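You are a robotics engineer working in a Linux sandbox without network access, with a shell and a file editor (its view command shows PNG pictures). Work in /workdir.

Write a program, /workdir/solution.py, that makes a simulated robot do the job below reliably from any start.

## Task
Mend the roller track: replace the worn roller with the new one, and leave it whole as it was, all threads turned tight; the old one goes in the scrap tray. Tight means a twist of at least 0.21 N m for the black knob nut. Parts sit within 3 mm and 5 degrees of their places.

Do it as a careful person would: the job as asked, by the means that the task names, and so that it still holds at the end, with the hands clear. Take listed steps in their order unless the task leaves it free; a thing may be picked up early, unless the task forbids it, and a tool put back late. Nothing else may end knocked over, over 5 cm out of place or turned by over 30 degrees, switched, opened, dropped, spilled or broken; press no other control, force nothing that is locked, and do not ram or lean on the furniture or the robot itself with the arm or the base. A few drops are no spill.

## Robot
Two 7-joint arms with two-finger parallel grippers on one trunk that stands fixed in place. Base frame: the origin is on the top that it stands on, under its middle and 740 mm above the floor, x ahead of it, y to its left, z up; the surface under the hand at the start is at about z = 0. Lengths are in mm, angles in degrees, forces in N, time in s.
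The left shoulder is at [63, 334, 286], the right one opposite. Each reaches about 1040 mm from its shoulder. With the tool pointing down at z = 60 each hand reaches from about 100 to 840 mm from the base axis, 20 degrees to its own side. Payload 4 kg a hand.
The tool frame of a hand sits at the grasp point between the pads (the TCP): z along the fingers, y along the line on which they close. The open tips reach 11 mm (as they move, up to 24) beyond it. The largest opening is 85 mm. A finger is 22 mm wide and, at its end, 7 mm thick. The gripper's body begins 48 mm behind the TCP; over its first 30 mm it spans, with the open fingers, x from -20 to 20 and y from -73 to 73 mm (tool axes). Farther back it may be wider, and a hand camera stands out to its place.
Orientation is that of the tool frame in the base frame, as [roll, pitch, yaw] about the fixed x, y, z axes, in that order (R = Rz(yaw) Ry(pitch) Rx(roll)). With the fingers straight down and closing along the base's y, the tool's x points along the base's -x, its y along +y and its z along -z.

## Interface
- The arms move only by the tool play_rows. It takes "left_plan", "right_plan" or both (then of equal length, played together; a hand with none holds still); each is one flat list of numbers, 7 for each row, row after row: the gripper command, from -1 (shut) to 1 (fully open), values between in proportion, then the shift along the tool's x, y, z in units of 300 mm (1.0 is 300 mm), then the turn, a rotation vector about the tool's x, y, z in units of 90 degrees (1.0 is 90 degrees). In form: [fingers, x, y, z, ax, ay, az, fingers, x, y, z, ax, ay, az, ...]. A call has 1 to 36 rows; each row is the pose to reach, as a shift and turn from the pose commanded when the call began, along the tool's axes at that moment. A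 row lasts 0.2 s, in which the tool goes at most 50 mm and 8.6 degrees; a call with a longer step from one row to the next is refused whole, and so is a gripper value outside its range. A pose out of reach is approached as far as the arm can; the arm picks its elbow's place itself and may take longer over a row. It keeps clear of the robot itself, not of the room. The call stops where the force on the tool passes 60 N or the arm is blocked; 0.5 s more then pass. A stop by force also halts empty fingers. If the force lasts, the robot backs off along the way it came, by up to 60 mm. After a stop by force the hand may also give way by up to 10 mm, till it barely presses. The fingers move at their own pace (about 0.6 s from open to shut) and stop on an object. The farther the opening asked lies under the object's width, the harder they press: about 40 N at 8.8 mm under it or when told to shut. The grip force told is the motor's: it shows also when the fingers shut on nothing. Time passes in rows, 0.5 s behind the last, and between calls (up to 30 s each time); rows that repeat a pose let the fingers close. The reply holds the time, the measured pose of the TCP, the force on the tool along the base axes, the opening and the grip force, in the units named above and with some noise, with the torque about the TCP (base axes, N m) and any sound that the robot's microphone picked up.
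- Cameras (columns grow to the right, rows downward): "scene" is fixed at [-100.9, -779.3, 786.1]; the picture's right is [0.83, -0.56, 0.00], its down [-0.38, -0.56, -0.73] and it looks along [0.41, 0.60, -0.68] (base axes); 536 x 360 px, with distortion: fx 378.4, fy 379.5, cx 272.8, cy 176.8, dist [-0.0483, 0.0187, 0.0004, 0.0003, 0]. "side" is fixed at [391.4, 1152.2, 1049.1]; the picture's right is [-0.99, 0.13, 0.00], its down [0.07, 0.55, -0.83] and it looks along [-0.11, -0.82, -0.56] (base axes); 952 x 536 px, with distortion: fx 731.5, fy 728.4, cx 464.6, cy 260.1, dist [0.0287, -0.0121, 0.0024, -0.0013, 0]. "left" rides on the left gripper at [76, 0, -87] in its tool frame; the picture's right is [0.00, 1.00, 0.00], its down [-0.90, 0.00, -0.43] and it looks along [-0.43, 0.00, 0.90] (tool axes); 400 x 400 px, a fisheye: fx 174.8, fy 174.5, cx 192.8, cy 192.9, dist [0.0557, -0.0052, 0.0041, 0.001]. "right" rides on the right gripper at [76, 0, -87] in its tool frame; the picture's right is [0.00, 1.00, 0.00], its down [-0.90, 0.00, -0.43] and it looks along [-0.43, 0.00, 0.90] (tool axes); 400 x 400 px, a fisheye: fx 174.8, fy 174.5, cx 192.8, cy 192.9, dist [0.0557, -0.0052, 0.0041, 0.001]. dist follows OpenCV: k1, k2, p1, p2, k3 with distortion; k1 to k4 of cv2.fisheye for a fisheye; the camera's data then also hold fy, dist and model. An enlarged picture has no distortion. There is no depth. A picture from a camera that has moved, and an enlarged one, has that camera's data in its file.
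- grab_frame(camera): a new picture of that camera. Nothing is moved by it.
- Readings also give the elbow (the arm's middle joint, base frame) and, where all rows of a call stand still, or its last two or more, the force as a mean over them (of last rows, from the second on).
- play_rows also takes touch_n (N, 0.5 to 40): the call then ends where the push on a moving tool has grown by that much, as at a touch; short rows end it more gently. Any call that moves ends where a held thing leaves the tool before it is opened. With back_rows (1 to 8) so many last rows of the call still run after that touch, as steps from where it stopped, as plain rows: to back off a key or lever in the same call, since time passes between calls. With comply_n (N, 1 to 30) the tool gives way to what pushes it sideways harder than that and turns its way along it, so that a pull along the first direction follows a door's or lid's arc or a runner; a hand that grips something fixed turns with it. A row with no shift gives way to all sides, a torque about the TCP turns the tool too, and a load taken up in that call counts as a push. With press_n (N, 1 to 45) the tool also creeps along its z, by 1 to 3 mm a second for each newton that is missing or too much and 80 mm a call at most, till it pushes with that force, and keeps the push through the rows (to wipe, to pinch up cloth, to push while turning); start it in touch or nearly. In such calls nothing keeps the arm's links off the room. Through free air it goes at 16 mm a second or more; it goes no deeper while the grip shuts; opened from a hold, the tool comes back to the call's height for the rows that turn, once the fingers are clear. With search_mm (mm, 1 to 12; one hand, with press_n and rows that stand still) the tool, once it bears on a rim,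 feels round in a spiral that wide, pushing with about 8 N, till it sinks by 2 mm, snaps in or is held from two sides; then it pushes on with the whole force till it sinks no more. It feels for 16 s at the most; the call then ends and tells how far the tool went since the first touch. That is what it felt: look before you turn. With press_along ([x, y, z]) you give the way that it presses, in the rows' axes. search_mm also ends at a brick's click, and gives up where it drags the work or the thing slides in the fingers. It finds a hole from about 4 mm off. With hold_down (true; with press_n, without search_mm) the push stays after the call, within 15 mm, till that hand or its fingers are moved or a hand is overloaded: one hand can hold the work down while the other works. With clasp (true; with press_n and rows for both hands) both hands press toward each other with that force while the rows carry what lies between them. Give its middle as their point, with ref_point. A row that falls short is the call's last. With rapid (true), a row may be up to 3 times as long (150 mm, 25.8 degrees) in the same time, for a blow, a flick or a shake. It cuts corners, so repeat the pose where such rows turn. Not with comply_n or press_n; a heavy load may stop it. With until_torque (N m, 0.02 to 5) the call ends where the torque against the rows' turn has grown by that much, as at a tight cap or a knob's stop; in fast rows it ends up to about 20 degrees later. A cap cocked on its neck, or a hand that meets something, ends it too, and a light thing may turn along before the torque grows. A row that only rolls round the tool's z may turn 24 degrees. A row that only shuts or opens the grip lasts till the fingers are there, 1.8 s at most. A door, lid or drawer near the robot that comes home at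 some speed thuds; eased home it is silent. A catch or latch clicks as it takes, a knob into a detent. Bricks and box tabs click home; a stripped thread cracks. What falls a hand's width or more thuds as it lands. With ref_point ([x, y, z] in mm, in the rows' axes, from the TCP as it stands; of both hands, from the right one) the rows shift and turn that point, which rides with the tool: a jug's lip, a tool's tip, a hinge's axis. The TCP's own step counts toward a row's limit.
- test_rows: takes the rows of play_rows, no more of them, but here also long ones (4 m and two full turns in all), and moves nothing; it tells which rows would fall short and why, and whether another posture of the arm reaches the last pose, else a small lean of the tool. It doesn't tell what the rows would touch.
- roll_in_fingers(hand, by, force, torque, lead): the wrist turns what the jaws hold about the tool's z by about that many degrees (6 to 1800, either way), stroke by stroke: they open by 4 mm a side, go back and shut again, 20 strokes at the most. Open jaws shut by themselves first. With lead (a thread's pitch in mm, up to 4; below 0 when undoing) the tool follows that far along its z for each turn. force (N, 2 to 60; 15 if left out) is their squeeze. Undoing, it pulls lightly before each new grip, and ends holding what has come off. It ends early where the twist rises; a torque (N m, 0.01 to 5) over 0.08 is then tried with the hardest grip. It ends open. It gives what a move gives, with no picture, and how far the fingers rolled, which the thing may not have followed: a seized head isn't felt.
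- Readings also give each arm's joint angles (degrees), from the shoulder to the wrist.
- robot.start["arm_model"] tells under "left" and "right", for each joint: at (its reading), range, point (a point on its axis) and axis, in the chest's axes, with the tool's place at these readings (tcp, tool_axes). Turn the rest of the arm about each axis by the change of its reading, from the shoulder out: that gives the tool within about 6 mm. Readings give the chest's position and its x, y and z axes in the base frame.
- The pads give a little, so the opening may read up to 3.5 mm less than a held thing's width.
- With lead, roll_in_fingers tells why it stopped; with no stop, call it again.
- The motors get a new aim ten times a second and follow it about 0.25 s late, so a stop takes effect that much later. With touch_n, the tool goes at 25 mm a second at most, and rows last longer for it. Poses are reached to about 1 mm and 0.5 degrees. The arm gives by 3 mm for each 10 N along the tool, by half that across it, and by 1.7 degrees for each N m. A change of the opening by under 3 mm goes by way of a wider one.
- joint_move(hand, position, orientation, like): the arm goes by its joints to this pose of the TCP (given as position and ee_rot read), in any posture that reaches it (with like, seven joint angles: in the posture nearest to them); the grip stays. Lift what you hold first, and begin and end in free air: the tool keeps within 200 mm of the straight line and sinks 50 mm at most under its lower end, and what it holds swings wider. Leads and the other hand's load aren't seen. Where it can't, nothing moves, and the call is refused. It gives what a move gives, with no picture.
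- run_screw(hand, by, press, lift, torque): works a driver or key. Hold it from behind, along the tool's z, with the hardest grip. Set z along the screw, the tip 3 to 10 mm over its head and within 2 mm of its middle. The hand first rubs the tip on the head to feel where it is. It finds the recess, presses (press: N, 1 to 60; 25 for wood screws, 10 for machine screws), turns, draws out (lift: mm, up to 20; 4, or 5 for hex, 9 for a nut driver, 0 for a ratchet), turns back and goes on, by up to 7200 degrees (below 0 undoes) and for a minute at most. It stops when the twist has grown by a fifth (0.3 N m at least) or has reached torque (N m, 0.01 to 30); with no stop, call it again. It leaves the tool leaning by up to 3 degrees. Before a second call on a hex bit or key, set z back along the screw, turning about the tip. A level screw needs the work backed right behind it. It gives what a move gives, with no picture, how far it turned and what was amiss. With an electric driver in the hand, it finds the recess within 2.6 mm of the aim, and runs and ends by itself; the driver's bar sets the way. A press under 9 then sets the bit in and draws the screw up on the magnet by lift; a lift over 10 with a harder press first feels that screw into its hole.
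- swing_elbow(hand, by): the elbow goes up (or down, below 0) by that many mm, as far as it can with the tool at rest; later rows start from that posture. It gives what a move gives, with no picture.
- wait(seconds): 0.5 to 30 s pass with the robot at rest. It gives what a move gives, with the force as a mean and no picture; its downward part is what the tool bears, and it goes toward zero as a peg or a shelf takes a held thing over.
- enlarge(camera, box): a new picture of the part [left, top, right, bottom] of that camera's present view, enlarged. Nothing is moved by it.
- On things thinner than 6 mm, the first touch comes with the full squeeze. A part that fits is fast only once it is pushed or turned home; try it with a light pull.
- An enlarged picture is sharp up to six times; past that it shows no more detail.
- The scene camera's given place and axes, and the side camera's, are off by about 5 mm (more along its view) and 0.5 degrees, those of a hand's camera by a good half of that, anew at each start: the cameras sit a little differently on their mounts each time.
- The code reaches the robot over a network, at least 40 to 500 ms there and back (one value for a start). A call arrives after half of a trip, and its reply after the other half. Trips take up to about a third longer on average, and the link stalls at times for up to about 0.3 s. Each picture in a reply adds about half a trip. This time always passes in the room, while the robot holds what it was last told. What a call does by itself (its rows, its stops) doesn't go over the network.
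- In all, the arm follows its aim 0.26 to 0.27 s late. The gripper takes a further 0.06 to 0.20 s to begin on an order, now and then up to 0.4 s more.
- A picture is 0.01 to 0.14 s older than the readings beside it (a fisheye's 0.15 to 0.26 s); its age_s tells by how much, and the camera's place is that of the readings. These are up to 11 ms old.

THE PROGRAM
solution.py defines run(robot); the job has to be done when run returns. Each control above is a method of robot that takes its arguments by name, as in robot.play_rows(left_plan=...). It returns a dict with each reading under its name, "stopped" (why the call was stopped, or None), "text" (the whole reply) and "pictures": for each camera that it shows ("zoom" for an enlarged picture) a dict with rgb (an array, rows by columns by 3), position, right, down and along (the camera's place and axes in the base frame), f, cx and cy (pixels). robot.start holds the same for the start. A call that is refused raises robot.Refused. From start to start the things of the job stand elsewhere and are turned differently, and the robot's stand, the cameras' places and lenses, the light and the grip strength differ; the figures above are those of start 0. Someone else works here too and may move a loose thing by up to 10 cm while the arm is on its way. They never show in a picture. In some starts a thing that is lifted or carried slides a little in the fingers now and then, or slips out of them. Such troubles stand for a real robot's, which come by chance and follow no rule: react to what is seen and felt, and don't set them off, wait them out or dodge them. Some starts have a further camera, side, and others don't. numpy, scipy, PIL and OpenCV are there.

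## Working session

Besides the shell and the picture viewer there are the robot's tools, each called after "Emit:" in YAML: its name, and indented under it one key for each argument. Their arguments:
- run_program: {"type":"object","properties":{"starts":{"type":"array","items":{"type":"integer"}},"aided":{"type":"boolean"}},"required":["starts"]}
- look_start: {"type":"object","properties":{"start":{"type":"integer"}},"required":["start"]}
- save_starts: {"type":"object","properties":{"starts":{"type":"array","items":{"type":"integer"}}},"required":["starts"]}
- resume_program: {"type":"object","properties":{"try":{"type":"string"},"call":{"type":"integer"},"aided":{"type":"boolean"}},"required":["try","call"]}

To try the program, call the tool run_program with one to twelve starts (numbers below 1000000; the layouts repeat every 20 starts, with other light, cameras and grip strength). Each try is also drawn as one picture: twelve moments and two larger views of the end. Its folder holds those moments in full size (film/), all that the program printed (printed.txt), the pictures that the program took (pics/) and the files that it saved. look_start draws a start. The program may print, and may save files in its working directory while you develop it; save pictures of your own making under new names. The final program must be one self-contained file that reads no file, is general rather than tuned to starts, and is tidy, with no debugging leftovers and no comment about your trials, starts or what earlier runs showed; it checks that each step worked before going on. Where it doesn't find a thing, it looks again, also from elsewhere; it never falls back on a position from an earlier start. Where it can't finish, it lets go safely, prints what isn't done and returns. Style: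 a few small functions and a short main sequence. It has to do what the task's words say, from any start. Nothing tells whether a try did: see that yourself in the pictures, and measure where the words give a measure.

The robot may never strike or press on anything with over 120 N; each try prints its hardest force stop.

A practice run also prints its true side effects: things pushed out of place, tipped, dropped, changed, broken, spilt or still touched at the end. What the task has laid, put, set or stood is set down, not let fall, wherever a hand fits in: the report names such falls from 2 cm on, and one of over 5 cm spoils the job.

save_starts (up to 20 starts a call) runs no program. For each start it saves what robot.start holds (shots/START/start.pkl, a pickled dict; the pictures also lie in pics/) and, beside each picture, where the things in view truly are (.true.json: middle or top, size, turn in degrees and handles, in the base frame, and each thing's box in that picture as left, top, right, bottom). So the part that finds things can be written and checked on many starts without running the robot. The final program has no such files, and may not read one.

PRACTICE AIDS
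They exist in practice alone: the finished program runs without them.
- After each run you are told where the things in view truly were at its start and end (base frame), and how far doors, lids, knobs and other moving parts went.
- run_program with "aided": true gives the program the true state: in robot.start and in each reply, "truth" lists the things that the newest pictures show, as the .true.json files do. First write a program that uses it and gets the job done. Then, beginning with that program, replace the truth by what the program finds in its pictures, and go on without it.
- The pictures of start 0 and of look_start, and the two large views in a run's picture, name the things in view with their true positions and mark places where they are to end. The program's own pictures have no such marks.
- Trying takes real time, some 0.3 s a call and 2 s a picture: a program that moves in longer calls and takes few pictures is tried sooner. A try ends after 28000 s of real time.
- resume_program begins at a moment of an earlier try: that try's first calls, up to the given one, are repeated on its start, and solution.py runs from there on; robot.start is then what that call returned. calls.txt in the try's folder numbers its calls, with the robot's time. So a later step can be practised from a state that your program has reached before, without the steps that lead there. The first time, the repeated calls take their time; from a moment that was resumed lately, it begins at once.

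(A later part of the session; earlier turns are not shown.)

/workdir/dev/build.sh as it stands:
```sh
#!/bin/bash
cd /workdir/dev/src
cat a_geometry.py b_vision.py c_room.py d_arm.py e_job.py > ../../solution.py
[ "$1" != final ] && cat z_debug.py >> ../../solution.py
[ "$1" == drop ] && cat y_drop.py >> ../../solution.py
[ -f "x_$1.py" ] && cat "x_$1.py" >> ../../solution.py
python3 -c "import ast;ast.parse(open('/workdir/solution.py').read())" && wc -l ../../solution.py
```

```bash
cd /workdir/dev; cat src/e_job.py
```

```text
# ---------------------------------------------------------------- handling the parts

CARRY_Z = 100.0         # the height of a carried part's middle: just above the knobs
TRAVEL_Z = 320.0        # the height at which the empty hand goes across: above the leaflet
TIGHT = 0.36            # N m; safely above the 0.21 asked for


@dataclass(eq=False)
class Part:
    name: str
    kind: Kind
    home: np.ndarray = None     # its place in the track
    pose: np.ndarray = None     # where it was last seen or put
    seated: bool = False        # whether it is in its place; for a knob, on its stud
    wedged: bool = False        # whether it has fallen between two rollers
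    turns: float = 0.0          # how many degrees a knob is unscrewed


def grip(kind, heading=0.0, lean=0.0, offset=0.0):
    """The tool's pose in a part's frame: the camera toward heading, the wrist leaning that way."""
    slant = np.sin(np.radians(lean))
    tips = frame((offset - 10 * slant, 0, 11 * abs(slant) - kind.depth), pitch=lean)
    return frame(yaw=heading) @ tips @ frame((0, 0, 23.5)) @ DOWN


def holds_for(kind):
    """Ways to hold a part, with what each costs: upright and in the middle is best."""
    if kind is KNOB:
        ways = itertools.product((0,), (0, 15, 25, 32), (0,))
    elif kind is RAIL:
        ways = itertools.product((0, 180), (0, 15, 25, 32, 37), (0, 50, 100, 145))
    else:
        ways = itertools.product((0,), (0, 12, 20, -12), (0,))
    return [(6 * abs(lean) + 4 * offset, grip(kind, heading, lean, offset)) for heading, lean, offset in ways]


def alike(kind, pose):
    """Poses in which a part looks the same as in this one, with what each costs. A rail keeps its way round."""
    if kind is KNOB:
        return [(0, pose @ frame(yaw=yaw)) for yaw in range(0, 360, 30)]
    if kind is RAIL:
        return [(0, pose)]
    return [(10 * abs(roll), pose @ frame(yaw=yaw, roll=roll)) for yaw in (0, 180) for roll in (0, -20, 20)]


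def balls(kind, hold):
    """Balls in the tool's frame that fill the hand and the part in it."""
    length, width, _ = kind.size
    spine = np.outer(np.linspace(-1, 1, length // 20), ((length - width) / 2, 0, 0))
    return np.vstack([HAND, np.c_[apply(inverse(hold), spine), np.full(len(spine), width / 2)]])


def above(pose, hold):
    """The tool's pose at carrying height over a part's pose."""
    return raised(pose, max(CARRY_Z - pose[2, 3], 12)) @ hold


def effort(source, target):
    return distance(source, target) + abs(wrap(yaw_of(source) - yaw_of(target)))


class Bench:
    """The working arm, and what it knows of the things on the table."""

    def __init__(self, arm, track):
        self.arm, self.track, self.room, self.earlier, self.parts = arm, track, None, [], []
        self.held, self.hold, self.mishaps, self.dice = None, None, [], np.random.default_rng(0)
        self.troubles = (Unfinished, arm.robot.Refused)

    # ---- getting about

    def route(self, start, goal, shape=HAND, heights=(0, 180, 300)):
        """A way for the hand that is in reach and keeps clear of things, or None."""
        def allowed(poses):
            return self.arm.comfortable(poses).all() and self.room.clear(poses, shape, 8).all()

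        ways = itertools.product(heights, (0, 1, 2), ((0, 1), (0, 0.2), (0.4, 0.6), (0.8, 1)))
        return next(filter(None, (self.arm.arch(start, goal, *way, allowed) for way in ways)), None)

    def way_to(self, goal):
        return self.route(self.arm.aim, goal) or self.arm.arch(self.arm.aim, goal, 300)

    def approach(self, pose, *legs):
        """Takes the hand, if empty, high over a pose. Gives whether it can go down to it and on along the legs."""
        if not self.held:
            self.arm.travel(self.arm.lifted(pose, TRAVEL_Z))
        return self.arm.reaches(self.way_to(raised(pose, 30)) + [pose], *legs)

    def viewpoint(self, along, across, turn=0.0, z=TRAVEL_Z):
        """An upright pose over a point given in the track's frame, drawn into the arm's easy reach."""
        offset = (apply(self.track, (along, across, 0)) - self.arm.shoulder)[:2]
        offset *= np.clip(np.linalg.norm(offset), 215, 590) / np.linalg.norm(offset)
        position = np.r_[self.arm.shoulder[:2] + offset, z]
        return frame(position, self.arm.azimuth(position) + turn) @ DOWN

    def view_from(self, *spot):
        self.arm.travel(self.viewpoint(*spot))
        return self.arm.look()

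    # ---- looking

    def calibrate(self, z):
        """Finds the track exactly, and with it how the hand's camera really sits. Gives the slots, worn one first."""
        views = [self.view_from(0, -15)]
        self.track = find_track(views, self.track)
        for turn in (-90, 90, 0):
            self.arm.glide(self.arm.arch(self.arm.aim, self.viewpoint(0, -15, turn, z), 0))
            views.append(self.arm.look())
        track, correction, support = fit(views, TRACK, self.track, (20, 20, 0.3, 0, 0, 5), (4, 4, 4, 0.4, 0.4, 0.4))
        slots = [track @ frame((x, 0, ROLLER_Z - RAIL_Z), 90) for x in SLOTS]
        blues = [share_of(blue, views, apply(slot, np.linspace((-45, 0, 12), (45, 0, 12), 20))) for slot in slots]
        if support < 0.5 or not min(blues) < 0.35 < 0.5 < sorted(blues)[1]:
            return None
        self.track, self.arm.correction = track, correction
        return [slots[k] for k in np.argsort(blues)]

    def survey(self, wide=False):
        """Looks over the table, from nearby or also from farther out, and maps what stands on it."""
        spots = [(-270, -40), (0, -20), (270, -40)]
        if wide:
            spots += [(420, -120, -70), (120, 40, 80), (-120, 40, -80), (-420, -120, 70)]
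        if apply(inverse(self.track), self.arm.aim[:3, 3])[0] > 0:
            spots.reverse()
        self.room = Room([self.view_from(*spot) for spot in spots], self.track)

    def locate(self, part, views, least=SURE):
        others = [other.pose for other in self.parts if other.kind is part.kind and other is not part]
        return self.room.locate(part.kind, part.pose, others, views, least)

    def search_gaps(self, kind):
        """The pose of a knob or roller that has fallen between two rollers, where it shows only as a change."""
        z, across, top = (43, range(-44, 45, 2), ring(24) + (0, 0, 6)) if kind is KNOB else (
            55, [0], np.linspace((-45, 0, 13), (45, 0, 13), 24))
        poses = [self.track @ frame((x, y, z - RAIL_Z), 90) for x in SLOTS[1:] - 25 for y in across]
        changes = self.room.change(self.earlier, np.array([apply(pose, top) for pose in poses]))
        return poses[np.argmax(changes)] if np.max(changes) > 0.2 else None

    def find(self, part):
        """Finds a loose thing in the last survey's pictures, or else in a wider survey's."""
        pose, part.wedged = self.locate(part, self.room.views, 0.45), False
        if pose is None and part.kind in (KNOB, ROLLER):
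            pose = self.search_gaps(part.kind)
            part.wedged = pose is not None
        if pose is None:
            self.survey(wide=True)
            pose = self.locate(part, self.room.views)
        if pose is None and part.kind is WORN:          # it does not show in its slot, so the fingers feel for it
            pose = part.home
        if pose is None:
            raise Unfinished(f"the {part.name} was not found")
        part.seated = part.home is not None and distance(pose, part.home) < (9 if part.kind is KNOB else 3)
        part.pose = part.home if part.seated else pose

    def measure(self, kind, guess, spread, within):
        """Fits a thing in a new picture from where the hand is. Gives its pose, or None if it is not near guess."""
        pose, _, support = fit([self.arm.look()], kind, guess, spread)
        return pose if support > SURE and distance(pose, guess) < within else None

    # ---- planning

    def free_spots(self, kind, source, *holds):
        """Some poses on the bare table for a part held in each of these ways, with what each costs."""
        spots = grid_at(kind.size[2] / 2)[::3, ::3].reshape(-1, 3)
        spots = spots[(apply(inverse(self.track), spots)[:, 1] < RAIL_Y + 10) & (self.room.height(spots, 16) < 0)]
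        for yaw in range(0, 360, 45 if kind is KNOB else 90):
            poses = np.tile(frame(yaw=yaw_of(self.track) + yaw), (len(spots), 1, 1))
            poses[:, :3, 3] = spots
            poses = poses[np.all([self.arm.comfortable(poses @ hold) for hold in holds], axis=0)]
            room = np.all([[self.room.clear(poses @ hold, balls(kind, hold), margin) for margin in (8, 22, 40)]
                           for hold in holds], axis=0).sum(axis=0)
            reach = np.linalg.norm(poses[:, :2, 3] - self.arm.shoulder[:2], axis=1)
            fees = np.array([np.inf, 450, 120, 0])[room] + 2 * np.maximum(abs(reach - 400) - 140, 0)
            if kind is KNOB:        # best in line with its rail, so as not to be carried over the rollers
                fees += 1.5 * abs((poses[:, :3, 3] - source[:3, 3]) @ self.track[:3, 1])
            costs = fees + np.linalg.norm(poses[:, :3, 3] - source[:3, 3], axis=1)
            for _ in range(6):
                if np.isfinite(costs).any():
                    best = np.argmin(costs)
                    yield fees[best], poses[best]
                    costs[np.linalg.norm(poses[:, :3, 3] - poses[best, :3, 3], axis=1) < 70] = np.inf

    def fits(self, pose):
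        """Whether the arm can take this pose at a part, with the hand's body clear of the tall things about."""
        return self.arm.comfortable([pose, raised(pose, 30)]).all() and self.room.clear([raised(pose, 25)], HAND[4:], 0)

    def awkwardness(self, pose):
        """What a pose of the hand costs: for a twisted wrist, a finger by the track's wall, a past failure."""
        twisted = abs(wrap(yaw_of(pose) - self.arm.azimuth(pose[:3, 3])))
        cramped = pose[2, 3] < 40 and TRACK_TOP in self.room.height(apply(pose, [(0, -26, 20), (0, 26, 20)]), 14)
        failures = sum(np.linalg.norm((pose - mishap)[:2] @ (40, 0, -60, 1)) < 25 for mishap in self.mishaps)
        return twisted / 2 + 1000 * cramped + 400 * failures + self.dice.uniform(0, 40 * len(self.mishaps))

    def reckon(self, priced, hold):
        """Those of a part's poses that the hand can take with this hold, with their full costs."""
        return [(cost + self.awkwardness(pose @ hold), pose) for cost, pose in priced if self.fits(pose @ hold)]

    def choose(self, part, place=None):
        """The plainest way to take a part to a place or a free spot: its pose as gripped, the hold and the target."""
        arm, kind, options = self.arm, part.kind, []
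        poses = alike(kind, part.pose)[3::6] if kind is KNOB and part.wedged else alike(kind, part.pose)
        for cost, hold in [(0, self.hold)] if self.held else holds_for(kind):
            sources = [(0, arm.aim @ inverse(hold))] if self.held else self.reckon(poses, hold)
            if sources:
                targets = self.free_spots(kind, part.pose, hold) if place is None else alike(kind, place)
                options += [(cost + extra + fee + effort(source, target), source, hold, target)
                            for fee, target in self.reckon(targets, hold) for extra, source in sources]
        options.sort(key=lambda option: option[0])
        for heights in ((0,), (180, 300)):
            routes = ((option, self.route(above(*option[1:3]), above(option[3], option[2]), balls(kind, option[2]),
                                          heights)) for option in options)
            for (_, source, hold, target), poses in itertools.islice(filter(lambda entry: entry[1], routes), 30):
                if self.approach(source @ hold, poses + [target @ hold]):
                    return source, hold, target
        raise Unfinished(f"there is no way to move the {part.name}")

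    # ---- picking up and setting down

    def check_grip(self, part):
        if not self.arm.holds(part.kind):
            part.seated = False
            raise Unfinished(f"the {part.name} is not in the fingers")

    def grasp(self, part, pick):
        """Goes down onto a part and shuts the fingers on it."""
        self.arm.opening = part.kind.size[1] + 10
        self.arm.feel(pick, force=6)
        if distance(self.arm.pose, pick) < (7 if part.wedged else 3.5):
            self.arm.fingers(SHUT)
        self.check_grip(part)

    def lift(self, part, hold):
        start = self.arm.aim
        if not (self.arm.feel(above(start @ inverse(hold), hold), force=20) and self.arm.holds(part.kind)):
            if self.arm.holds(part.kind):
                self.arm.feel(start, force=20)
            raise Unfinished(f"the {part.name} did not come up")
        self.held, self.hold, part.seated = part, hold, False

    def pick_up(self, part, place=None):
        """Grips and lifts a part in a way that suits where it is to go. Gives its pose there."""
        source, hold, target = self.choose(part, place)
        self.arm.glide(self.way_to(above(source, hold)))
        by_sight = not (part.wedged or part.seated and part.kind.colour is dull)
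        if by_sight:
            seen = self.locate(part, [self.arm.look()])
            if seen is None or distance(seen, part.pose) > 25:
                part.seated = False
                raise Unfinished(f"the {part.name} is no longer where it was")
            source, part.pose = seen @ inverse(part.pose) @ source, seen
            self.arm.move(above(source, hold))
        self.grasp(part, source @ hold)
        if part.kind is RAIL and self.arm.read("finger_gap") < 17:
            self.roll_over()
            raise Unfinished(f"the {part.name} lay on its side")
        if by_sight and part.kind in (RAIL, ROLLER) and self.measure(part.kind, source, HELD, within=6) is None:
            part.seated = False
            raise Unfinished(f"the {part.name} is not gripped where it should be")
        self.lift(part, inverse(source) @ self.arm.aim)
        return target

    def carry(self, target):
        arm, goal = self.arm, above(target, self.hold)
        arm.glide(self.route(arm.aim, goal, balls(self.held.kind, self.hold)) or arm.arch(arm.aim, goal, 0))

    def lower(self, target, snug):
        """Lowers the held part till it rests, feeling for the hole if it is to fit. Gives whether it got down."""
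        arm, goal = self.arm, target @ self.hold
        arm.move(above(target, self.hold))
        arm.feel(raised(goal, -5), force=4, step=3)
        for searches in range(3):
            self.check_grip(self.held)
            if (arm.pose - goal)[2, 3] < (4 if snug else 12):       # the part may have slid down in the fingers
                return True
            if snug and searches < 2:
                arm.press([arm.aim] * 3, 8, search_mm=4)
        arm.feel(above(target, self.hold), force=20)
        return False

    def allow_for_slide(self, least):
        """Looks how the held part lies in the fingers, and goes by that if it is off by more than least."""
        kind, expected = self.held.kind, self.arm.pose @ inverse(self.hold)
        seen = self.measure(kind, expected, (3, 3, 3, 0, 0, 0) if kind is KNOB else HELD, within=25)
        if seen is not None and np.linalg.norm(vector_of(inverse(expected) @ seen)) > least:
            self.hold = inverse(seen) @ self.arm.pose

    def deliver(self, target, snug=False):
        """Carries the held part to target and sets it down. Gives how far below the target it came to rest."""
        part = self.held
        self.carry(target)
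        for least in (2, 0):
            self.check_grip(part)
            if snug:
                self.allow_for_slide(least)
            if self.lower(target, snug):
                self.let_go()
                sunk, part.pose = (target - part.pose)[2, 3], levelled(target)
                return sunk
        raise Unfinished(f"the {part.name} does not go down into its place")

    def lay_aside(self):
        self.deliver(self.choose(self.held)[2])

    def let_go(self):
        if self.held:
            self.held.pose, self.held = levelled(self.arm.pose @ inverse(self.hold)), None
        self.arm.fingers(OPEN)
        self.arm.follow(self.arm.way(self.arm.aim, at_least(self.arm.aim, 125), step=20))

    def recover(self):
        """Sets down whatever is in the hand, on a free spot or else right below, and takes the hand up."""
        for left in (3, 2, 1, 0):
            self.mishaps.append(self.arm.pose)
            if not (self.held and self.arm.holds(self.held.kind)):
                break
            with suppress(*self.troubles):
                if left:
                    return self.lay_aside()
                self.arm.feel(raised(self.arm.aim, 20 - self.arm.aim[2, 3]), force=4, step=3)
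        self.let_go()

    # ---- righting what has fallen

    def roll_over(self):
        """Rolls the gripped rail from its side onto its face, by dragging the shut fingertips over its upper edge."""
        arm, edge = self.arm, self.arm.aim @ frame((0, 10, 0))
        arm.fingers(OPEN)
        arm.move(raised(arm.aim, 30))
        arm.fingers(SHUT)
        arm.move(raised(edge, 30))
        arm.feel(edge, force=2, step=3)
        arm.press(arm.way(arm.aim, arm.aim @ frame((0, 25, 0)), step=1), 3)

    def turn_over(self, knob):
        """Takes a knob that is upside down to a roomy spot, tips it onto its rim and from there onto its hub."""
        holds = [frame(pitch=lean) @ frame((aside, 0, 21)) @ DOWN for aside in (-4, 4) for lean in (45, -45)]
        spots = sorted(self.free_spots(KNOB, knob.pose, *holds), key=lambda entry: entry[0])
        spot = next((spot for _, spot in spots[:20]
                     if self.approach(spot @ holds[0], self.arm.way(spot @ holds[0], spot @ holds[1]))), None)
        if spot is None:
            raise Unfinished(f"there is no room to turn the {knob.name} over")
        self.deliver(self.pick_up(knob, spot))
        self.approach(spot @ holds[0])
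        for source, first, last, target in ((spot, *holds[:2], raised(spot, 6)), (raised(spot, 6), *holds[2:], spot)):
            self.arm.glide(self.way_to(above(source, first)))
            self.grasp(knob, source @ first)
            self.lift(knob, last)
            self.deliver(target)

    # ---- turning the knobs

    def round_stud(self, knob, lean, angles):
        """Poses of the hand on a knob at its present height, turned by these angles from facing outward."""
        centre = knob.home[:3, 3] + (0, 0, np.clip(knob.turns / 360, 0, THREAD))
        return [frame(centre) @ grip(KNOB, self.arm.azimuth(centre) + angle, lean) for angle in angles]

    def take_hold(self, knob, side):
        """Grips a knob at one side of a stroke, with the least lean that leaves room. Gives lean and half stroke."""
        for lean in (0, 10, 15, 20, 25, 30, 35):
            angles = np.arange(-140, 141, 10)
            awkward = angles[~self.arm.comfortable(self.round_stud(knob, lean, angles))]
            half = min([*(abs(awkward) - 10), 70 if lean else 140])
            stroke = self.round_stud(knob, lean, np.linspace(side * half, -side * half, 15))
            if half >= 60 and self.approach(stroke[0], stroke):
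                self.arm.glide(self.way_to(raised(stroke[0], CARRY_Z - KNOB_Z)))
                self.grasp(knob, stroke[0])
                return lean, half
        raise Unfinished(f"the {knob.name} is out of reach")

    def regrip(self, knob, lean, angle):
        """Opens the fingers at the end of a stroke and grips the knob again at its beginning."""
        back = self.round_stud(knob, lean, [angle, *steps(angle, -angle, 8.4 if lean else 23.5), -angle, -angle])
        self.arm.follow([self.arm.aim, *back], [OPEN] * len(back) + [SHUT])
        self.check_grip(knob)

    def unscrew(self, knob):
        """Turns a knob, stroke by stroke, till a light pull lifts it."""
        lean, half = self.take_hold(knob, -1)
        while knob.turns < 2 * 360 * THREAD:
            stroke = self.round_stud(knob, lean, steps(-half, half, 8.4 if lean else 23.5))
            pulled = self.arm.follow(stroke + [raised(stroke[-1], 5)] * 2)
            knob.turns += 2 * half
            if pulled and (self.arm.aim - self.arm.pose)[2, 3] < 2 and self.arm.holds(KNOB):
                knob.turns = 360 * THREAD
                return self.lift(knob, grip(KNOB, lean=lean))
            self.regrip(knob, lean, half)
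        raise Unfinished(f"the {knob.name} does not come off")

    def run_down(self, knob):
        """Turns a knob down: swiftly while it runs free, in small steps once it resists. Gives whether it is tight."""
        arm, centre, twists = self.arm, knob.home[:3, 3], []
        lean, half = self.take_hold(knob, 1)
        while knob.turns > -720:
            if twists or not arm.follow(self.round_stud(knob, lean, steps(half, -half, 8.4)), until_torque=0.3):
                for angle in steps(wrap(yaw_of(arm.aim) - arm.azimuth(centre)), -half, 5):
                    arm.follow(self.round_stud(knob, lean, [angle]))
                    twists.append(arm.twist(centre))
                    if sum(twists[-3:]) > 3 * TIGHT or sum(twists[-24:]) > 24 * TIGHT / 3:      # or the fingers slip
                        knob.turns -= half - angle
                        return True
                twists = twists if np.mean(twists[-6:]) > 0.08 else []
            knob.turns -= 2 * half
            self.regrip(knob, lean, -half)
        return False

    # ---- the steps of the job

    def take_off(self, part):
        """Moves a part from the track to a free spot on the table."""
        if part.kind is KNOB and part.seated:
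            self.unscrew(part)
            self.lay_aside()
        elif part.pose[2, 3] > 12:
            self.deliver(self.pick_up(part))

    def scrap(self, worn, tray):
        """Lays the worn roller in the tray, and checks that the tray is still round it."""
        self.find(tray)
        if inside(worn.pose, tray.pose):
            return
        spot = inverse(tray.pose) @ self.pick_up(worn, tray.pose)
        self.carry(tray.pose @ spot)
        seen = self.locate(tray, [self.arm.look()], 0.45)
        if seen is not None and distance(seen, tray.pose) > 8:
            tray.pose = seen
        self.deliver(tray.pose @ spot)
        if not inside(worn.pose, self.locate(tray, [self.arm.look()])):
            raise Unfinished(f"the {worn.name} is not in the tray")

    def put_in(self, part):
        """Seats a rail or the new roller in the track, and checks that it lies there."""
        if not part.seated:
            self.deliver(self.pick_up(part, part.home), snug=True)
            if self.measure(part.kind, part.home, LYING, within=3) is None:
                raise Unfinished(f"the {part.name} is not seen in its place")
            part.seated = True

    def screw_on(self, knob):
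        """Sets a knob on its stud and tightens it. If it jams early or never grips, it comes off again."""
        if not knob.seated:
            sunk = self.deliver(self.pick_up(knob, raised(knob.home, THREAD)), snug=True)
            knob.seated = True
            if sunk > 3.3:                  # upside down, it slides over the thread
                knob.pose = knob.home
                self.turn_over(knob)
                raise Unfinished(f"the {knob.name} was upside down")
        tight = self.run_down(knob)
        self.let_go()
        if not tight or knob.turns > 360:
            self.take_off(knob)
            raise Unfinished(f"the {knob.name} does not run down its thread")

    def do(self, step, part, *more):
        """Does a step after a new look at the table, and starts it over if it goes wrong."""
        self.mishaps = []
        for tries in range(10):
            try:
                self.survey(wide=tries > 1)
                self.earlier = self.earlier if tries else self.room.views
                if not part.seated:
                    self.find(part)
                if part.wedged or part.kind is KNOB and not part.seated and part.pose[2, 3] > 12:
                    self.take_off(part)
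                else:
                    return step(part, *more)
            except self.troubles as trouble:
                print(f"Trouble: {trouble}.")
                self.recover()
        raise Unfinished("a step went wrong again and again")


# ---------------------------------------------------------------- the job

def share_of(colour, views, points):
    """How much of these points shows in a colour, over all pictures that see them."""
    shares = [colour(view.sample(pixels[None]))[0][seen] for view in views for pixels, seen in [view.project(points)]]
    return np.concatenate([*shares, [0.5]]).mean()


def inside(pose, tray):
    return tray is not None and (abs(apply(inverse(tray), pose[:3, 3])) < (70, 45, 12)).all()


def find_track(views, known=None):
    """The track's rough pose, with its y away from the robot; the one known so far if the pictures show none."""
    for pose in candidates(views, TRACK, RAIL_Z + 4)[:1]:
        return raised(pose, -4) @ frame(yaw=0 if pose[:2, 1] @ pose[:2, 3] > 0 else 180)
    return known


def set_up(robot):
    """Finds the track, parks the arm that is farther from it and gives the other one's bench."""
    arms = [Arm(robot, side) for side in ("left", "right")]
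    track = find_track([View(picture) for picture in robot.start["pictures"].values()])
    for arm in arms:
        if track is None:
            arm.travel(frame((330, 0.7 * arm.shoulder[1], 420)) @ DOWN)
            track = find_track([arm.look(), View(robot.grab_frame(camera="scene")["pictures"]["scene"])])
    if track is None:
        raise Unfinished("the track was not found")
    arm, idle = sorted(arms, key=lambda arm: abs(arm.shoulder[1] - track[1, 3]))
    side = np.sign(idle.shoulder[1])
    idle.travel(frame((160, 680 * side, 400), 75 * side) @ DOWN)
    bench = Bench(arm, track)
    arm.travel(bench.viewpoint(0, -15, z=380))
    return bench


def list_steps(bench):
    """Takes stock of the track's parts. Gives the steps of the job: what each does, how, and to what."""
    slots = bench.calibrate(150) or bench.calibrate(190) or bench.calibrate(230)
    if not slots:
        raise Unfinished("the rails and the worn roller could not be made out")
    sides = (("near", -RAIL_Y), ("far", RAIL_Y))
    knobs = [Part(f"{name} knob", KNOB, bench.track @ frame((0, y, KNOB_Z - RAIL_Z))) for name, y in sides]
    rails = [Part(f"{name} rail", RAIL, bench.track @ frame((0, y, 0))) for name, y in sides]
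    worn = Part("worn roller", WORN, slots[0])
    bench.parts = [*knobs, *rails, worn, *(Part("roller", ROLLER, slot) for slot in slots[1:])]
    for part in bench.parts:
        part.pose, part.seated = part.home, True
    new, tray = Part("new roller", ROLLER, slots[0]), Part("scrap tray", TRAY)
    bench.survey()
    bench.find(new)
    bench.find(tray)
    return [*((bench.take_off, part) for part in knobs + rails),
            (bench.scrap, worn, tray),
            *((bench.put_in, part) for part in [new, *rails[::-1]]),
            *((bench.screw_on, knob) for knob in knobs[::-1])]


def run(robot):
    todo = None
    try:
        bench = set_up(robot)
        todo = list_steps(bench)
        while todo:
            bench.do(*todo[0])
            todo.pop(0)
        bench.arm.move(bench.arm.lifted(bench.arm.aim, 250))
    except (Unfinished, robot.Refused) as trouble:
        left = [f"{step.__name__.replace('_', ' ')} the {part.name}" for step, part, *_ in todo or ()]
        print(f"Stopped, as {trouble}. Not done: {'the whole job' if todo is None else ', '.join(left) or 'nothing'}.")
```

```bash
cd /workdir/dev; ./build.sh flip; cat src/z_debug.py; cat src/y_drop.py; cat mockall.sh
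```

```text
1148 ../../solution.py

# ======================= DEV ONLY =======================
import pickle, functools, traceback, builtins
np.set_printoptions(precision=1, suppress=True, linewidth=200)
_S = dict(n=0, arm=None, truth=None, quiet=0, log=[], short=[])
def _log(*a): _S['log'].append(' '.join(map(str, a)))
def print(*a): _log(_t(), '!!', *a); _S['short'].append(_t() + ' ' + ' '.join(map(str, a))[:330])
def _pp(p): return 'None' if p is None else str(np.r_[p[:3, 3], Rotation.from_matrix(p[:3, :3]).as_euler('ZYX', degrees=True)])
def _t(): return '%6.1f' % (_S['arm'].reading['time_s'] if _S['arm'] else 0)
def _look(self):
    r = self.robot.grab_frame(camera=self.side); _S['truth'] = r.get('truth'); _S['n'] += 1
    pickle.dump(dict(pic=r['pictures'][self.side], truth=r.get('truth'), corr=self.correction, tool=self.pose, gap=self.read('finger_gap')), open('v%03d.pkl' % _S['n'], 'wb'))
    return View(r['pictures'][self.side], self.correction, self.read('finger_gap'))
Arm.look = _look
_follow = Arm.follow
def _f(self, poses, openings=None, **o):
    _S['arm'] = self
    ok = _follow(self, poses, openings, **o); r = self.reading; n = self.side
    snd = [l for l in r['text'].split('\n') if 'sound' in l or 'hear' in l or 'short' in l or 'reach' in l]
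    if o or not ok or snd:
        _log(_t(), '   f', len(poses), list(o), self.coordinates(self.pose), 'lag', (poses[-1] - self.pose)[:3, 3], 'F', r[n + '_contact_force'], 'Tz', r[n + '_ft_torque'][2], 'gap', r[n + '_finger_gap'], r.get(n + '_grasp_force'),
             'J', np.round(r[n + '_joint angles']).astype(int), (r['stopped'] or '')[:130], snd or '')
    return ok
Arm.follow = _f
_names = {id(RAIL): 'guide rail', id(KNOB): 'black knob nut', id(ROLLER): 'roller', id(WORN): 'worn roller', id(TRAY): 'scrap tray'}
def _true(kind, pose):
    T = [t for t in _S['truth'] or [] if t['name'] == _names.get(id(kind)) and 'centre' in t]
    t = min(T, key=lambda t: np.linalg.norm(t['centre'] - pose[:3, 3])) if T and pose is not None else None
    return t and ('TRUE', t['centre'], t['yaw'], t['tilt'])
_fit = fit
def fit(views, kind, pose, spread, mount_spread=(0,) * 6):
    out = _fit(views, kind, pose, spread, mount_spread)
    if not _S['quiet'] or (_S['quiet'] == 1):
        _log(_t(), '  fit v%03d' % _S['n'], _names.get(id(kind), 'track'), 'guess', _pp(pose), '->', _pp(out[0]), 'sup %.2f' % out[2], _true(kind, out[0]), vector_of(out[1]).round(2).tolist() if any(mount_spread) else '')
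    if _S['quiet']: _S['quiet'] += 1
    return out
_locate = Room.locate
def _lc(self, kind, last, *a):
    _S['quiet'] = 1
    try: out = _locate(self, kind, last, *a)
    finally: k, _S['quiet'] = _S['quiet'] - 1, 0
    _log(_t(), '  locate', _names[id(kind)], k, 'fits ->', _pp(out), _true(kind, out))
    return out
Room.locate = _lc
def _trace(cls, name, show=None):
    f = getattr(cls, name)
    @functools.wraps(f)
    def g(self, *a, **k):
        label = a[0].name if a and isinstance(a[0], Part) else ''
        if show is None: _log(_t(), '>', name, label, k or '')
        out = f(self, *a, **k)
        if show: _log(_t(), ' ', name, label, show(self, a, out))
        return out
    setattr(cls, name, g)
for _n in ('take_off', 'scrap', 'put_in', 'screw_on', 'survey', 'recover', 'turn_over', 'roll_over'): _trace(Bench, _n)
_trace(Bench, 'choose', lambda s, a, o: 'pick %s place %s target %s' % (s.arm.coordinates(o[0] @ o[1]), s.arm.coordinates(o[2] @ o[1]), _pp(o[2])))
_trace(Bench, 'take_hold', lambda s, a, o: o)
_trace(Bench, 'run_down', lambda s, a, o: (o, round(a[0].turns)))
_trace(Bench, 'lower', lambda s, a, o: o)
_trace(Bench, 'deliver', lambda s, a, o: 'sunk %.1f' % o)
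_trace(Bench, 'search_gaps', lambda s, a, o: _pp(o))
def _where(robot, kind):
    return [(t['centre'], t['yaw'], t['tilt']) for t in robot.grab_frame(camera='scene').get('truth') or [] if t['name'] == _names[id(kind)] and 'centre' in t]
_trace(Arm, 'twist', lambda s, a, o: '%.2f' % o)
_trace(Arm, 'take_posture', lambda s, a, o: (s.side, o, s.coordinates(a[0]), s.read('joint angles').round()))
_reaches = Arm.reaches
def _r(self, *legs):
    ok = _reaches(self, *legs)
    if not ok:
        q = [pose for leg in legs for pose in leg[::-(len(leg) * len(legs) // 36 + 1)][::-1]]
        _log('     unreachable', self.coordinates(legs[0][-1]), self.coordinates(q[-1]), len(q), self.robot.test_rows(**self.plan(q, [self.opening] * 36))['text'][:260].replace('\n', ' '))
    return ok
Arm.reaches = _r
_run = run
def run(robot):
    try: _run(robot)
    except Exception: _log(traceback.format_exc()); _S['short'].append(traceback.format_exc()[-400:])
    open('log.txt', 'w').write('\n'.join(_S['log']) + '\n')
    builtins.print('\n'.join(_S['short'][-16:]), '\nEND', _t(), 'searches', sum('search_mm' in l for l in _S['log']))

# ======================= DEV ONLY: let parts go in mid-carry, to practise finding them again =======================
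_D = dict(rng=None, done=set(), p=0.4, kinds=None)
_carry = Bench.carry
def _c(self, target):
    arm, part = self.arm, self.held
    if _D['rng'] is None:
        _D['rng'] = np.random.default_rng(int(abs(np.sum(arm.robot.start['right_position'])) * 10 + np.sum(arm.robot.start['pictures']['scene']['rgb'])) + SEED)
    key = (part.name, part.home is not None and distance(target, part.home) < 10)
    first = key not in _D['done']; _D['done'].add(key)
    if not first or _D['rng'].random() > _D['p'] or (_D['kinds'] and not any(k in part.name for k in _D['kinds'])):
        return _carry(self, target)
    goal = above(target, self.hold)
    poses = self.route(arm.aim, goal, balls(part.kind, self.hold)) or arm.arch(arm.aim, goal, 0)
    k = int(_D['rng'].integers(0, len(poses)))
    poses = poses[:k + 1] + [poses[k]] * 4
    op = [SHUT] * (k + 1) + [part.kind.size[1] + 9] * 2 + [SHUT] * 2
    _log(_t(), '## DROP', part.name, 'row', k, 'at', _pp(poses[k] @ inverse(self.hold)))
    arm.follow(poses, op); arm.fingers(SHUT)
    T = [t for t in arm.robot.grab_frame(camera='scene').get('truth') or [] if t['name'] == _names[id(part.kind)] and 'centre' in t]
    at = (poses[k] @ inverse(self.hold))[:3, 3]
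    _log(_t(), '## LANDED', [(t['centre'], t['yaw'], t['tilt']) for t in sorted(T, key=lambda t: np.linalg.norm((t['centre'] - at)[:2]))[:2]])
    _S['short'].append(_t() + ' DROP ' + part.name)
    raise Unfinished('dropped')
Bench.carry = _c
SEED = 0
cd /workdir/dev
(OMP_NUM_THREADS=1 python3 mock.py 0 1 2 3 4 5 6 7 8 9 > /tmp/mA.txt 2>&1 &  OMP_NUM_THREADS=1 python3 mock.py 10 11 12 13 14 15 16 17 18 19 > /tmp/mB.txt 2>&1; wait); cat /tmp/mA.txt /tmp/mB.txt | grep -v '^END' | grep -v '^ *$' | cut -c1-160 | uniq -f1
```

Emit:
run_program:
  starts: [500,502,505,509]
  aided: true

```text
start 500: the program ran to its end; ended at 1700 s after 527 calls; force stops 0; side effects: none; picture: runs/031_start500/film.png
truly, at the start (base frame, mm): roller middle [290.0, -85.0, 36.0], turned -90.0 degrees; roller middle [290.0, -135.0, 36.0], turned -90.0 degrees; roller middle [290.0, -185.0, 36.0], turned -90.0 degrees; roller middle [290.0, -235.0, 36.0], turned -90.0 degrees; roller middle [256.0, 106.0, 28.0], turned -89.0 degrees; roller middle [290.0, -335.0, 36.0], turned -90.0 degrees; guide rail middle [222.0, -210.0, 54.0], turned -90.0 degrees; guide rail middle [358.0, -210.0, 54.0], turned -90.0 degrees; black knob nut middle [222.0, -210.0, 70.0], turned -90.0 degrees; black knob nut middle [358.0, -210.0, 70.0], turned -90.0 degrees; worn roller middle [290.0, -285.0, 36.0], turned -90.0 degrees; scrap tray top [300.0, -510.0, 4.0], turned -90.0 degrees; scrap tray middle [300.0, -510.0, 18.0], turned -90.0 degrees; leaflet middle [537.0, -214.0, 133.0], turned -99.0 degrees
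truly, at the end (base frame, mm): roller middle [290.0, -85.0, 36.0], turned -90.0 degrees; roller middle [290.0, -134.0, 36.0], turned -90.0 degrees; roller middle [290.0, -186.0, 36.0], turned -90.0 degrees; roller middle [290.0, -235.0, 36.0], turned -90.0 degrees; roller middle [256.0, 106.0, 28.0], turned -89.0 degrees; roller middle [290.0, -335.0, 36.0], turned -90.0 degrees; guide rail middle [222.0, -210.0, 54.0], turned -90.0 degrees; guide rail middle [358.0, -210.0, 54.0], turned -90.0 degrees; black knob nut middle [222.0, -210.0, 69.0], turned 71.0 degrees; black knob nut middle [358.0, -210.0, 70.0], turned -90.0 degrees; worn roller middle [290.0, -285.0, 36.0], turned -90.0 degrees; scrap tray top [300.0, -510.0, 4.0], turned -90.0 degrees; scrap tray middle [300.0, -510.0, 18.0], turned -90.0 degrees
 375.2 rolled [([138.0, -627.0, 8.0], 177.0, 0), ([358.0, -210.0, 54.0], -90.0, 0)]
 549.6 capsized []
 610.2 Trouble: the near knob was not found.
 679.5 Trouble: the near knob was not found.
 778.4 Trouble: the near knob was not found.
 883.0 Trouble: the near knob was not found.
 985.8 Trouble: the near knob was not found.
1088.1 Trouble: the near knob was not found.
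1190.6 Trouble: the near knob was not found.
1341.7 Trouble: the near knob is not in the fingers.
1697.6 end [([222.0, -210.0, 69.0], 71.0, 0), ([358.0, -210.0, 70.0], -90.0, 0)][([222.0, -210.0, 54.0], -90.0, 0), ([358.0, -210.0, 54.0], -90.0, 0)] 
END 1700.1 searches 1

start 502: the program ran to its end; ended at 1587 s after 512 calls; force stops 0; side effects: none; picture: runs/031_start502/film.png
truly, at the start (base frame, mm): roller middle [290.0, 115.0, 36.0], turned -90.0 degrees; roller middle [290.0, 65.0, 36.0], turned -90.0 degrees; roller middle [290.0, 15.0, 36.0], turned -90.0 degrees; roller middle [290.0, -35.0, 36.0], turned -90.0 degrees; roller middle [359.0, 240.0, 28.0], turned -124.0 degrees; roller middle [290.0, -135.0, 36.0], turned -90.0 degrees; guide rail middle [222.0, -10.0, 54.0], turned -90.0 degrees; guide rail middle [358.0, -10.0, 54.0], turned -90.0 degrees; black knob nut middle [222.0, -10.0, 70.0], turned -90.0 degrees; black knob nut middle [358.0, -10.0, 70.0], turned -90.0 degrees; worn roller middle [290.0, -85.0, 36.0], turned -90.0 degrees; scrap tray top [300.0, -310.0, 4.0], turned -90.0 degrees; roller rest middle [360.0, 240.0, 17.0], turned -124.0 degrees; leaflet middle [560.0, -121.0, 133.0], turned -98.0 degrees; signal lamp middle [370.0, 520.0, 45.0], turned -90.0 degrees; scrap tray middle [300.0, -310.0, 18.0], turned -90.0 degrees
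truly, at the end (base frame, mm): roller middle [290.0, 115.0, 36.0], turned -90.0 degrees; roller middle [290.0, 65.0, 36.0], turned -90.0 degrees; roller middle [290.0, 15.0, 36.0], turned -90.0 degrees; roller middle [290.0, -35.0, 36.0], turned -90.0 degrees; roller middle [359.0, 240.0, 28.0], turned -124.0 degrees; roller middle [290.0, -135.0, 36.0], turned -90.0 degrees; guide rail middle [221.0, -9.0, 54.0], turned -90.0 degrees; guide rail middle [358.0, -10.0, 54.0], turned -90.0 degrees; black knob nut middle [254.0, -486.0, 13.0], turned 147.0 degrees; black knob nut middle [358.0, -10.0, 70.0], turned -90.0 degrees; worn roller middle [290.0, -85.0, 36.0], turned -90.0 degrees; scrap tray top [300.0, -310.0, 4.0], turned -90.0 degrees; roller rest middle [360.0, 240.0, 17.0], turned -124.0 degrees; thumb nut middle [225.0, 595.0, 8.0], turned -90.0 degrees; spacer sleeve middle [290.0, 600.0, 15.0], turned -90.0 degrees; contact head middle [370.0, 620.0, 29.0], turned -90.0 degrees
 295.8 rolled [([111.0, 193.0, 9.0], -8.0, 90), ([358.0, -10.0, 54.0], -90.0, 0)]
 352.5 Trouble: the near rail lay on its side.
 411.6 Trouble: the near rail lay on its side.
 491.5 Trouble: the near rail is not in the fingers.
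 590.8 Trouble: the near rail lay on its side.
 707.5 Trouble: there is no room to turn the near knob over.
 720.0 Trouble: there is no room to turn the near knob over.
 852.3 Trouble: the arm did not get where it was sent.
 965.8 Trouble: the near knob was not found.
1068.3 Trouble: the near knob was not found.
1171.3 Trouble: the near knob was not found.
1273.7 Trouble: the near knob was not found.
1375.5 Trouble: the near knob was not found.
1478.3 Trouble: the near knob was not found.
1579.2 Trouble: the near knob was not found.
1586.8 Stopped, as a step went wrong again and again. Not done: capsize the near knob, screw on the near knob, report the near knob. 
END 1586.8 searches 1

start 505: the program ran to its end; ended at 1005 s after 313 calls; force stops 0; side effects: none; picture: runs/031_start505/film.png
truly, at the start (base frame, mm): roller middle [290.0, -185.0, 36.0], turned -90.0 degrees; roller middle [290.0, -235.0, 36.0], turned -90.0 degrees; roller middle [290.0, -285.0, 36.0], turned -90.0 degrees; roller middle [290.0, -335.0, 36.0], turned -90.0 degrees; roller middle [317.0, -32.0, 28.0], turned -57.0 degrees; roller middle [290.0, -435.0, 36.0], turned -90.0 degrees; guide rail middle [222.0, -310.0, 54.0], turned -90.0 degrees; guide rail middle [358.0, -310.0, 54.0], turned -90.0 degrees; black knob nut middle [222.0, -310.0, 70.0], turned -90.0 degrees; black knob nut middle [358.0, -310.0, 70.0], turned -90.0 degrees; worn roller middle [290.0, -385.0, 36.0], turned -90.0 degrees; scrap tray top [300.0, -610.0, 4.0], turned -90.0 degrees; scrap tray middle [300.0, -610.0, 18.0], turned -90.0 degrees; leaflet middle [604.0, -433.0, 133.0], turned -93.0 degrees; roller rest middle [317.0, -31.0, 17.0], turned -57.0 degrees; signal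 lamp middle [370.0, 220.0, 45.0], turned -90.0 degrees
truly, at the end (base frame, mm): roller middle [290.0, -185.0, 36.0], turned -90.0 degrees; roller middle [290.0, -235.0, 36.0], turned -90.0 degrees; roller middle [290.0, -285.0, 36.0], turned -90.0 degrees; roller middle [290.0, -335.0, 36.0], turned -90.0 degrees; roller middle [317.0, -32.0, 28.0], turned -57.0 degrees; roller middle [290.0, -435.0, 36.0], turned -90.0 degrees; guide rail middle [222.0, -311.0, 54.0], turned -90.0 degrees; guide rail middle [358.0, -310.0, 54.0], turned -90.0 degrees; black knob nut middle [222.0, -310.0, 69.0], turned -110.0 degrees; black knob nut middle [358.0, -310.0, 70.0], turned -90.0 degrees; worn roller middle [290.0, -385.0, 36.0], turned -90.0 degrees; scrap tray top [300.0, -610.0, 4.0], turned -90.0 degrees; roller rest middle [317.0, -31.0, 17.0], turned -57.0 degrees; signal lamp middle [370.0, 220.0, 45.0], turned -90.0 degrees; contact head middle [370.0, 270.0, 29.0], turned -90.0 degrees; yellow cell nest middle [275.0, 842.0, 6.0], turned -90.0 degrees
 396.2 rolled [([153.0, -56.0, 8.0], -92.0, 0), ([358.0, -310.0, 54.0], -90.0, 0)]
 584.5 capsized []
 745.3 Trouble: the near knob was upside down.
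1001.6 end [([222.0, -310.0, 69.0], -110.0, 0), ([358.0, -310.0, 70.0], -90.0, 0)][([222.0, -311.0, 54.0], -90.0, 0), ([358.0, -310.0, 54.0], -90.0, 0)] 
END 1004.9 searches 1

start 509: the program ran to its end; ended at 1173 s after 362 calls; force stops 0; side effects: none; picture: runs/031_start509/film.png
truly, at the start (base frame, mm): roller middle [240.0, -285.0, 36.0], turned -90.0 degrees; roller middle [240.0, -335.0, 36.0], turned -90.0 degrees; roller middle [240.0, -385.0, 36.0], turned -90.0 degrees; roller middle [240.0, -435.0, 36.0], turned -90.0 degrees; roller middle [146.0, -110.0, 28.0], turned -98.0 degrees; roller middle [240.0, -535.0, 36.0], turned -90.0 degrees; guide rail middle [172.0, -410.0, 54.0], turned -90.0 degrees; guide rail middle [308.0, -410.0, 54.0], turned -90.0 degrees; black knob nut middle [172.0, -410.0, 70.0], turned -90.0 degrees; black knob nut middle [308.0, -410.0, 70.0], turned -90.0 degrees; worn roller middle [240.0, -485.0, 36.0], turned -90.0 degrees; scrap tray top [250.0, -710.0, 4.0], turned -90.0 degrees; leaflet middle [468.0, -377.0, 133.0], turned -95.0 degrees; signal lamp middle [320.0, 120.0, 45.0], turned -90.0 degrees; contact head middle [320.0, 170.0, 29.0], turned -90.0 degrees; contact head middle [320.0, 220.0, 29.0], turned -90.0 degrees
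truly, at the end (base frame, mm): roller middle [240.0, -285.0, 36.0], turned -90.0 degrees; roller middle [240.0, -335.0, 36.0], turned -90.0 degrees; roller middle [240.0, -385.0, 36.0], turned -90.0 degrees; roller middle [240.0, -435.0, 36.0], turned -90.0 degrees; roller middle [146.0, -110.0, 28.0], turned -98.0 degrees; roller middle [240.0, -535.0, 36.0], turned -90.0 degrees; guide rail middle [172.0, -410.0, 54.0], turned -90.0 degrees; guide rail middle [308.0, -410.0, 54.0], turned -90.0 degrees; black knob nut middle [172.0, -410.0, 69.0], turned -160.0 degrees; black knob nut middle [308.0, -410.0, 70.0], turned -90.0 degrees; worn roller middle [240.0, -485.0, 36.0], turned -90.0 degrees; scrap tray top [250.0, -710.0, 4.0], turned -90.0 degrees; roller rest middle [146.0, -109.0, 17.0], turned -98.0 degrees; signal lamp middle [320.0, 120.0, 45.0], turned -90.0 degrees; yellow cell nest middle [225.0, 742.0, 6.0], turned -90.0 degrees; leaflet middle [468.0, -377.0, 133.0], turned -95.0 degrees
 394.4 rolled [([118.0, -597.0, 8.0], -90.0, 0), ([308.0, -410.0, 54.0], -90.0, 0)]
 596.3 capsized []
 689.2 Trouble: the near knob is not in the fingers.
 859.8 Trouble: the near knob was upside down.
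1169.3 end [([172.0, -410.0, 69.0], -160.0, 0), ([308.0, -410.0, 70.0], -90.0, 0)][([172.0, -410.0, 54.0], -90.0, 0), ([308.0, -410.0, 54.0], -90.0, 0)] 
END 1172.8 searches 3
```

```bash
cd /workdir/runs; f() { grep -v ' twist \|take_posture.*True\|until_torque' $1/log.txt | awk -v a=$2 -v b=$3 '$1>=a && $1<=b' | cut -c1-230; }; echo 500; f 031_start500 440 615;
```

```text
500
 450.1   choose near knob pick [219.6 -11.8  26.   59.9   0.   -0. ] place [ 256.  -680.    26.    59.9    0.    -0. ] target [ 256.  -680.     7.5   59.9    0.     0. ]
 453.2   fit v029 black knob nut guess [219.6 -11.8   7.5  89.9   0.    0. ] -> [219.3 -12.2   7.5  89.9   0.    0. ] sup 1.00 ('TRUE', [220.0, -12.0, 8.0], 22.0, 0) 
 453.2   locate black knob nut 1 fits -> [219.3 -12.2   7.5  89.9   0.    0. ] ('TRUE', [220.0, -12.0, 8.0], 22.0, 0)
 459.7    f 19 ['touch_n'] [219.3 -11.6  25.8  60.   -0.1  -0. ] lag [-0.  -0.6  0.2] F [0.3, 1.2, 0.0] Tz 0.02 gap 38.1 0.1 J [ 62  35  -1 124   2  21  -5]  
 465.5    f 19 ['touch_n'] [219.2 -12.3 119.5  60.   -0.1  -0. ] lag [ 0.1  0.1 -1. ] F [-0.2, 0.2, 0.7] Tz -0.03 gap 27.5 46.5 J [ 61  22  -3 119   2  38  -5]  
 481.3    f 33 ['touch_n'] [ 255.5 -680.6   25.5   60.    -0.1   -0. ] lag [ 0.5  0.6 -4.5] F [0.1, -0.7, 0.5] Tz -0.01 gap 27.5 46.8 J [-60  38   2 115  -2  27 123] stopped in row 33 (right hand): the force on the tool changed by
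 481.3   lower  True
 484.3   deliver  sunk 0.5
 498.6    f 19 ['touch_n'] [ 267.5 -680.2   25.4   -0.3   45.1   -0.3] lag [ 0.5  0.2 -0.2] F [-1.0, -0.1, 0.1] Tz -0.03 gap 38.3 0.1 J [-29  61  19  84  13  72  35]  
 504.6    f 19 ['touch_n'] [ 268.9 -679.7  117.2   -0.2   45.    -0.3] lag [-0.9 -0.3  0.5] F [-0.5, -0.3, -0.2] Tz -0.04 gap 25.9 46.8 J [-28  52  20  84  15  80  38]  
 516.7    f 31 ['touch_n'] [ 238.9 -680.8   24.7   -0.1  -45.    -0. ] lag [-0.6  0.8 -4.2] F [-1.1, -0.1, 0.3] Tz -0.01 gap 26.0 46.7 J [-125   60  -41  124  -39   16  138] stopped in row 31 (right hand): the force on the tool ch
 516.7   lower  True
 519.9   deliver  sunk 0.8
 528.2    f 18 ['touch_n'] [ 273.7 -679.1   25.4   -0.2   45.1    0.2] lag [-0.  -0.9  0.1] F [0.2, 0.3, -0.8] Tz 0.01 gap 37.6 0.0 J [-33  61  12  82  18  74  30]  
 534.0    f 18 ['touch_n'] [ 273.1 -679.4  112.2   -0.2   45.     0.2] lag [ 0.6 -0.6 -0.2] F [-1.0, 0.1, -0.2] Tz 0.01 gap 26.1 46.3 J [-32  52  12  82  19  82  34]  
 546.6    f 33 ['touch_n'] [ 243.8 -679.5   25.2    0.2  -44.9   -0.3] lag [ 0.2 -0.5 -5. ] F [0.0, -0.2, 0.6] Tz 0.02 gap 26.1 46.7 J [-126   61  -43  124  -35   14  134] stopped in row 33 (right hand): the force on the tool chan
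 546.6   lower  True
 549.6   deliver  sunk -0.0
 549.6 > survey  {'wide': False}
 566.0   fit v032 black knob nut guess [ 256.  -680.     7.5   -0.1    0.     0. ] -> [ 258.2 -676.6    7.5   -0.1    0.     0. ] sup 0.42 None 
 566.0   locate black knob nut 6 fits -> None None
 566.0   search_gaps  None
 566.0 > survey  {'wide': True}
 610.2   fit v039 black knob nut guess [ 256.  -680.     7.5   -0.1    0.     0. ] -> [ 258.  -677.4    7.5   -0.1    0.     0. ] sup 0.32 None 
 610.2   locate black knob nut 6 fits -> None None
 610.2 !! Trouble: the near knob was not found.
 610.2 > recover  
```

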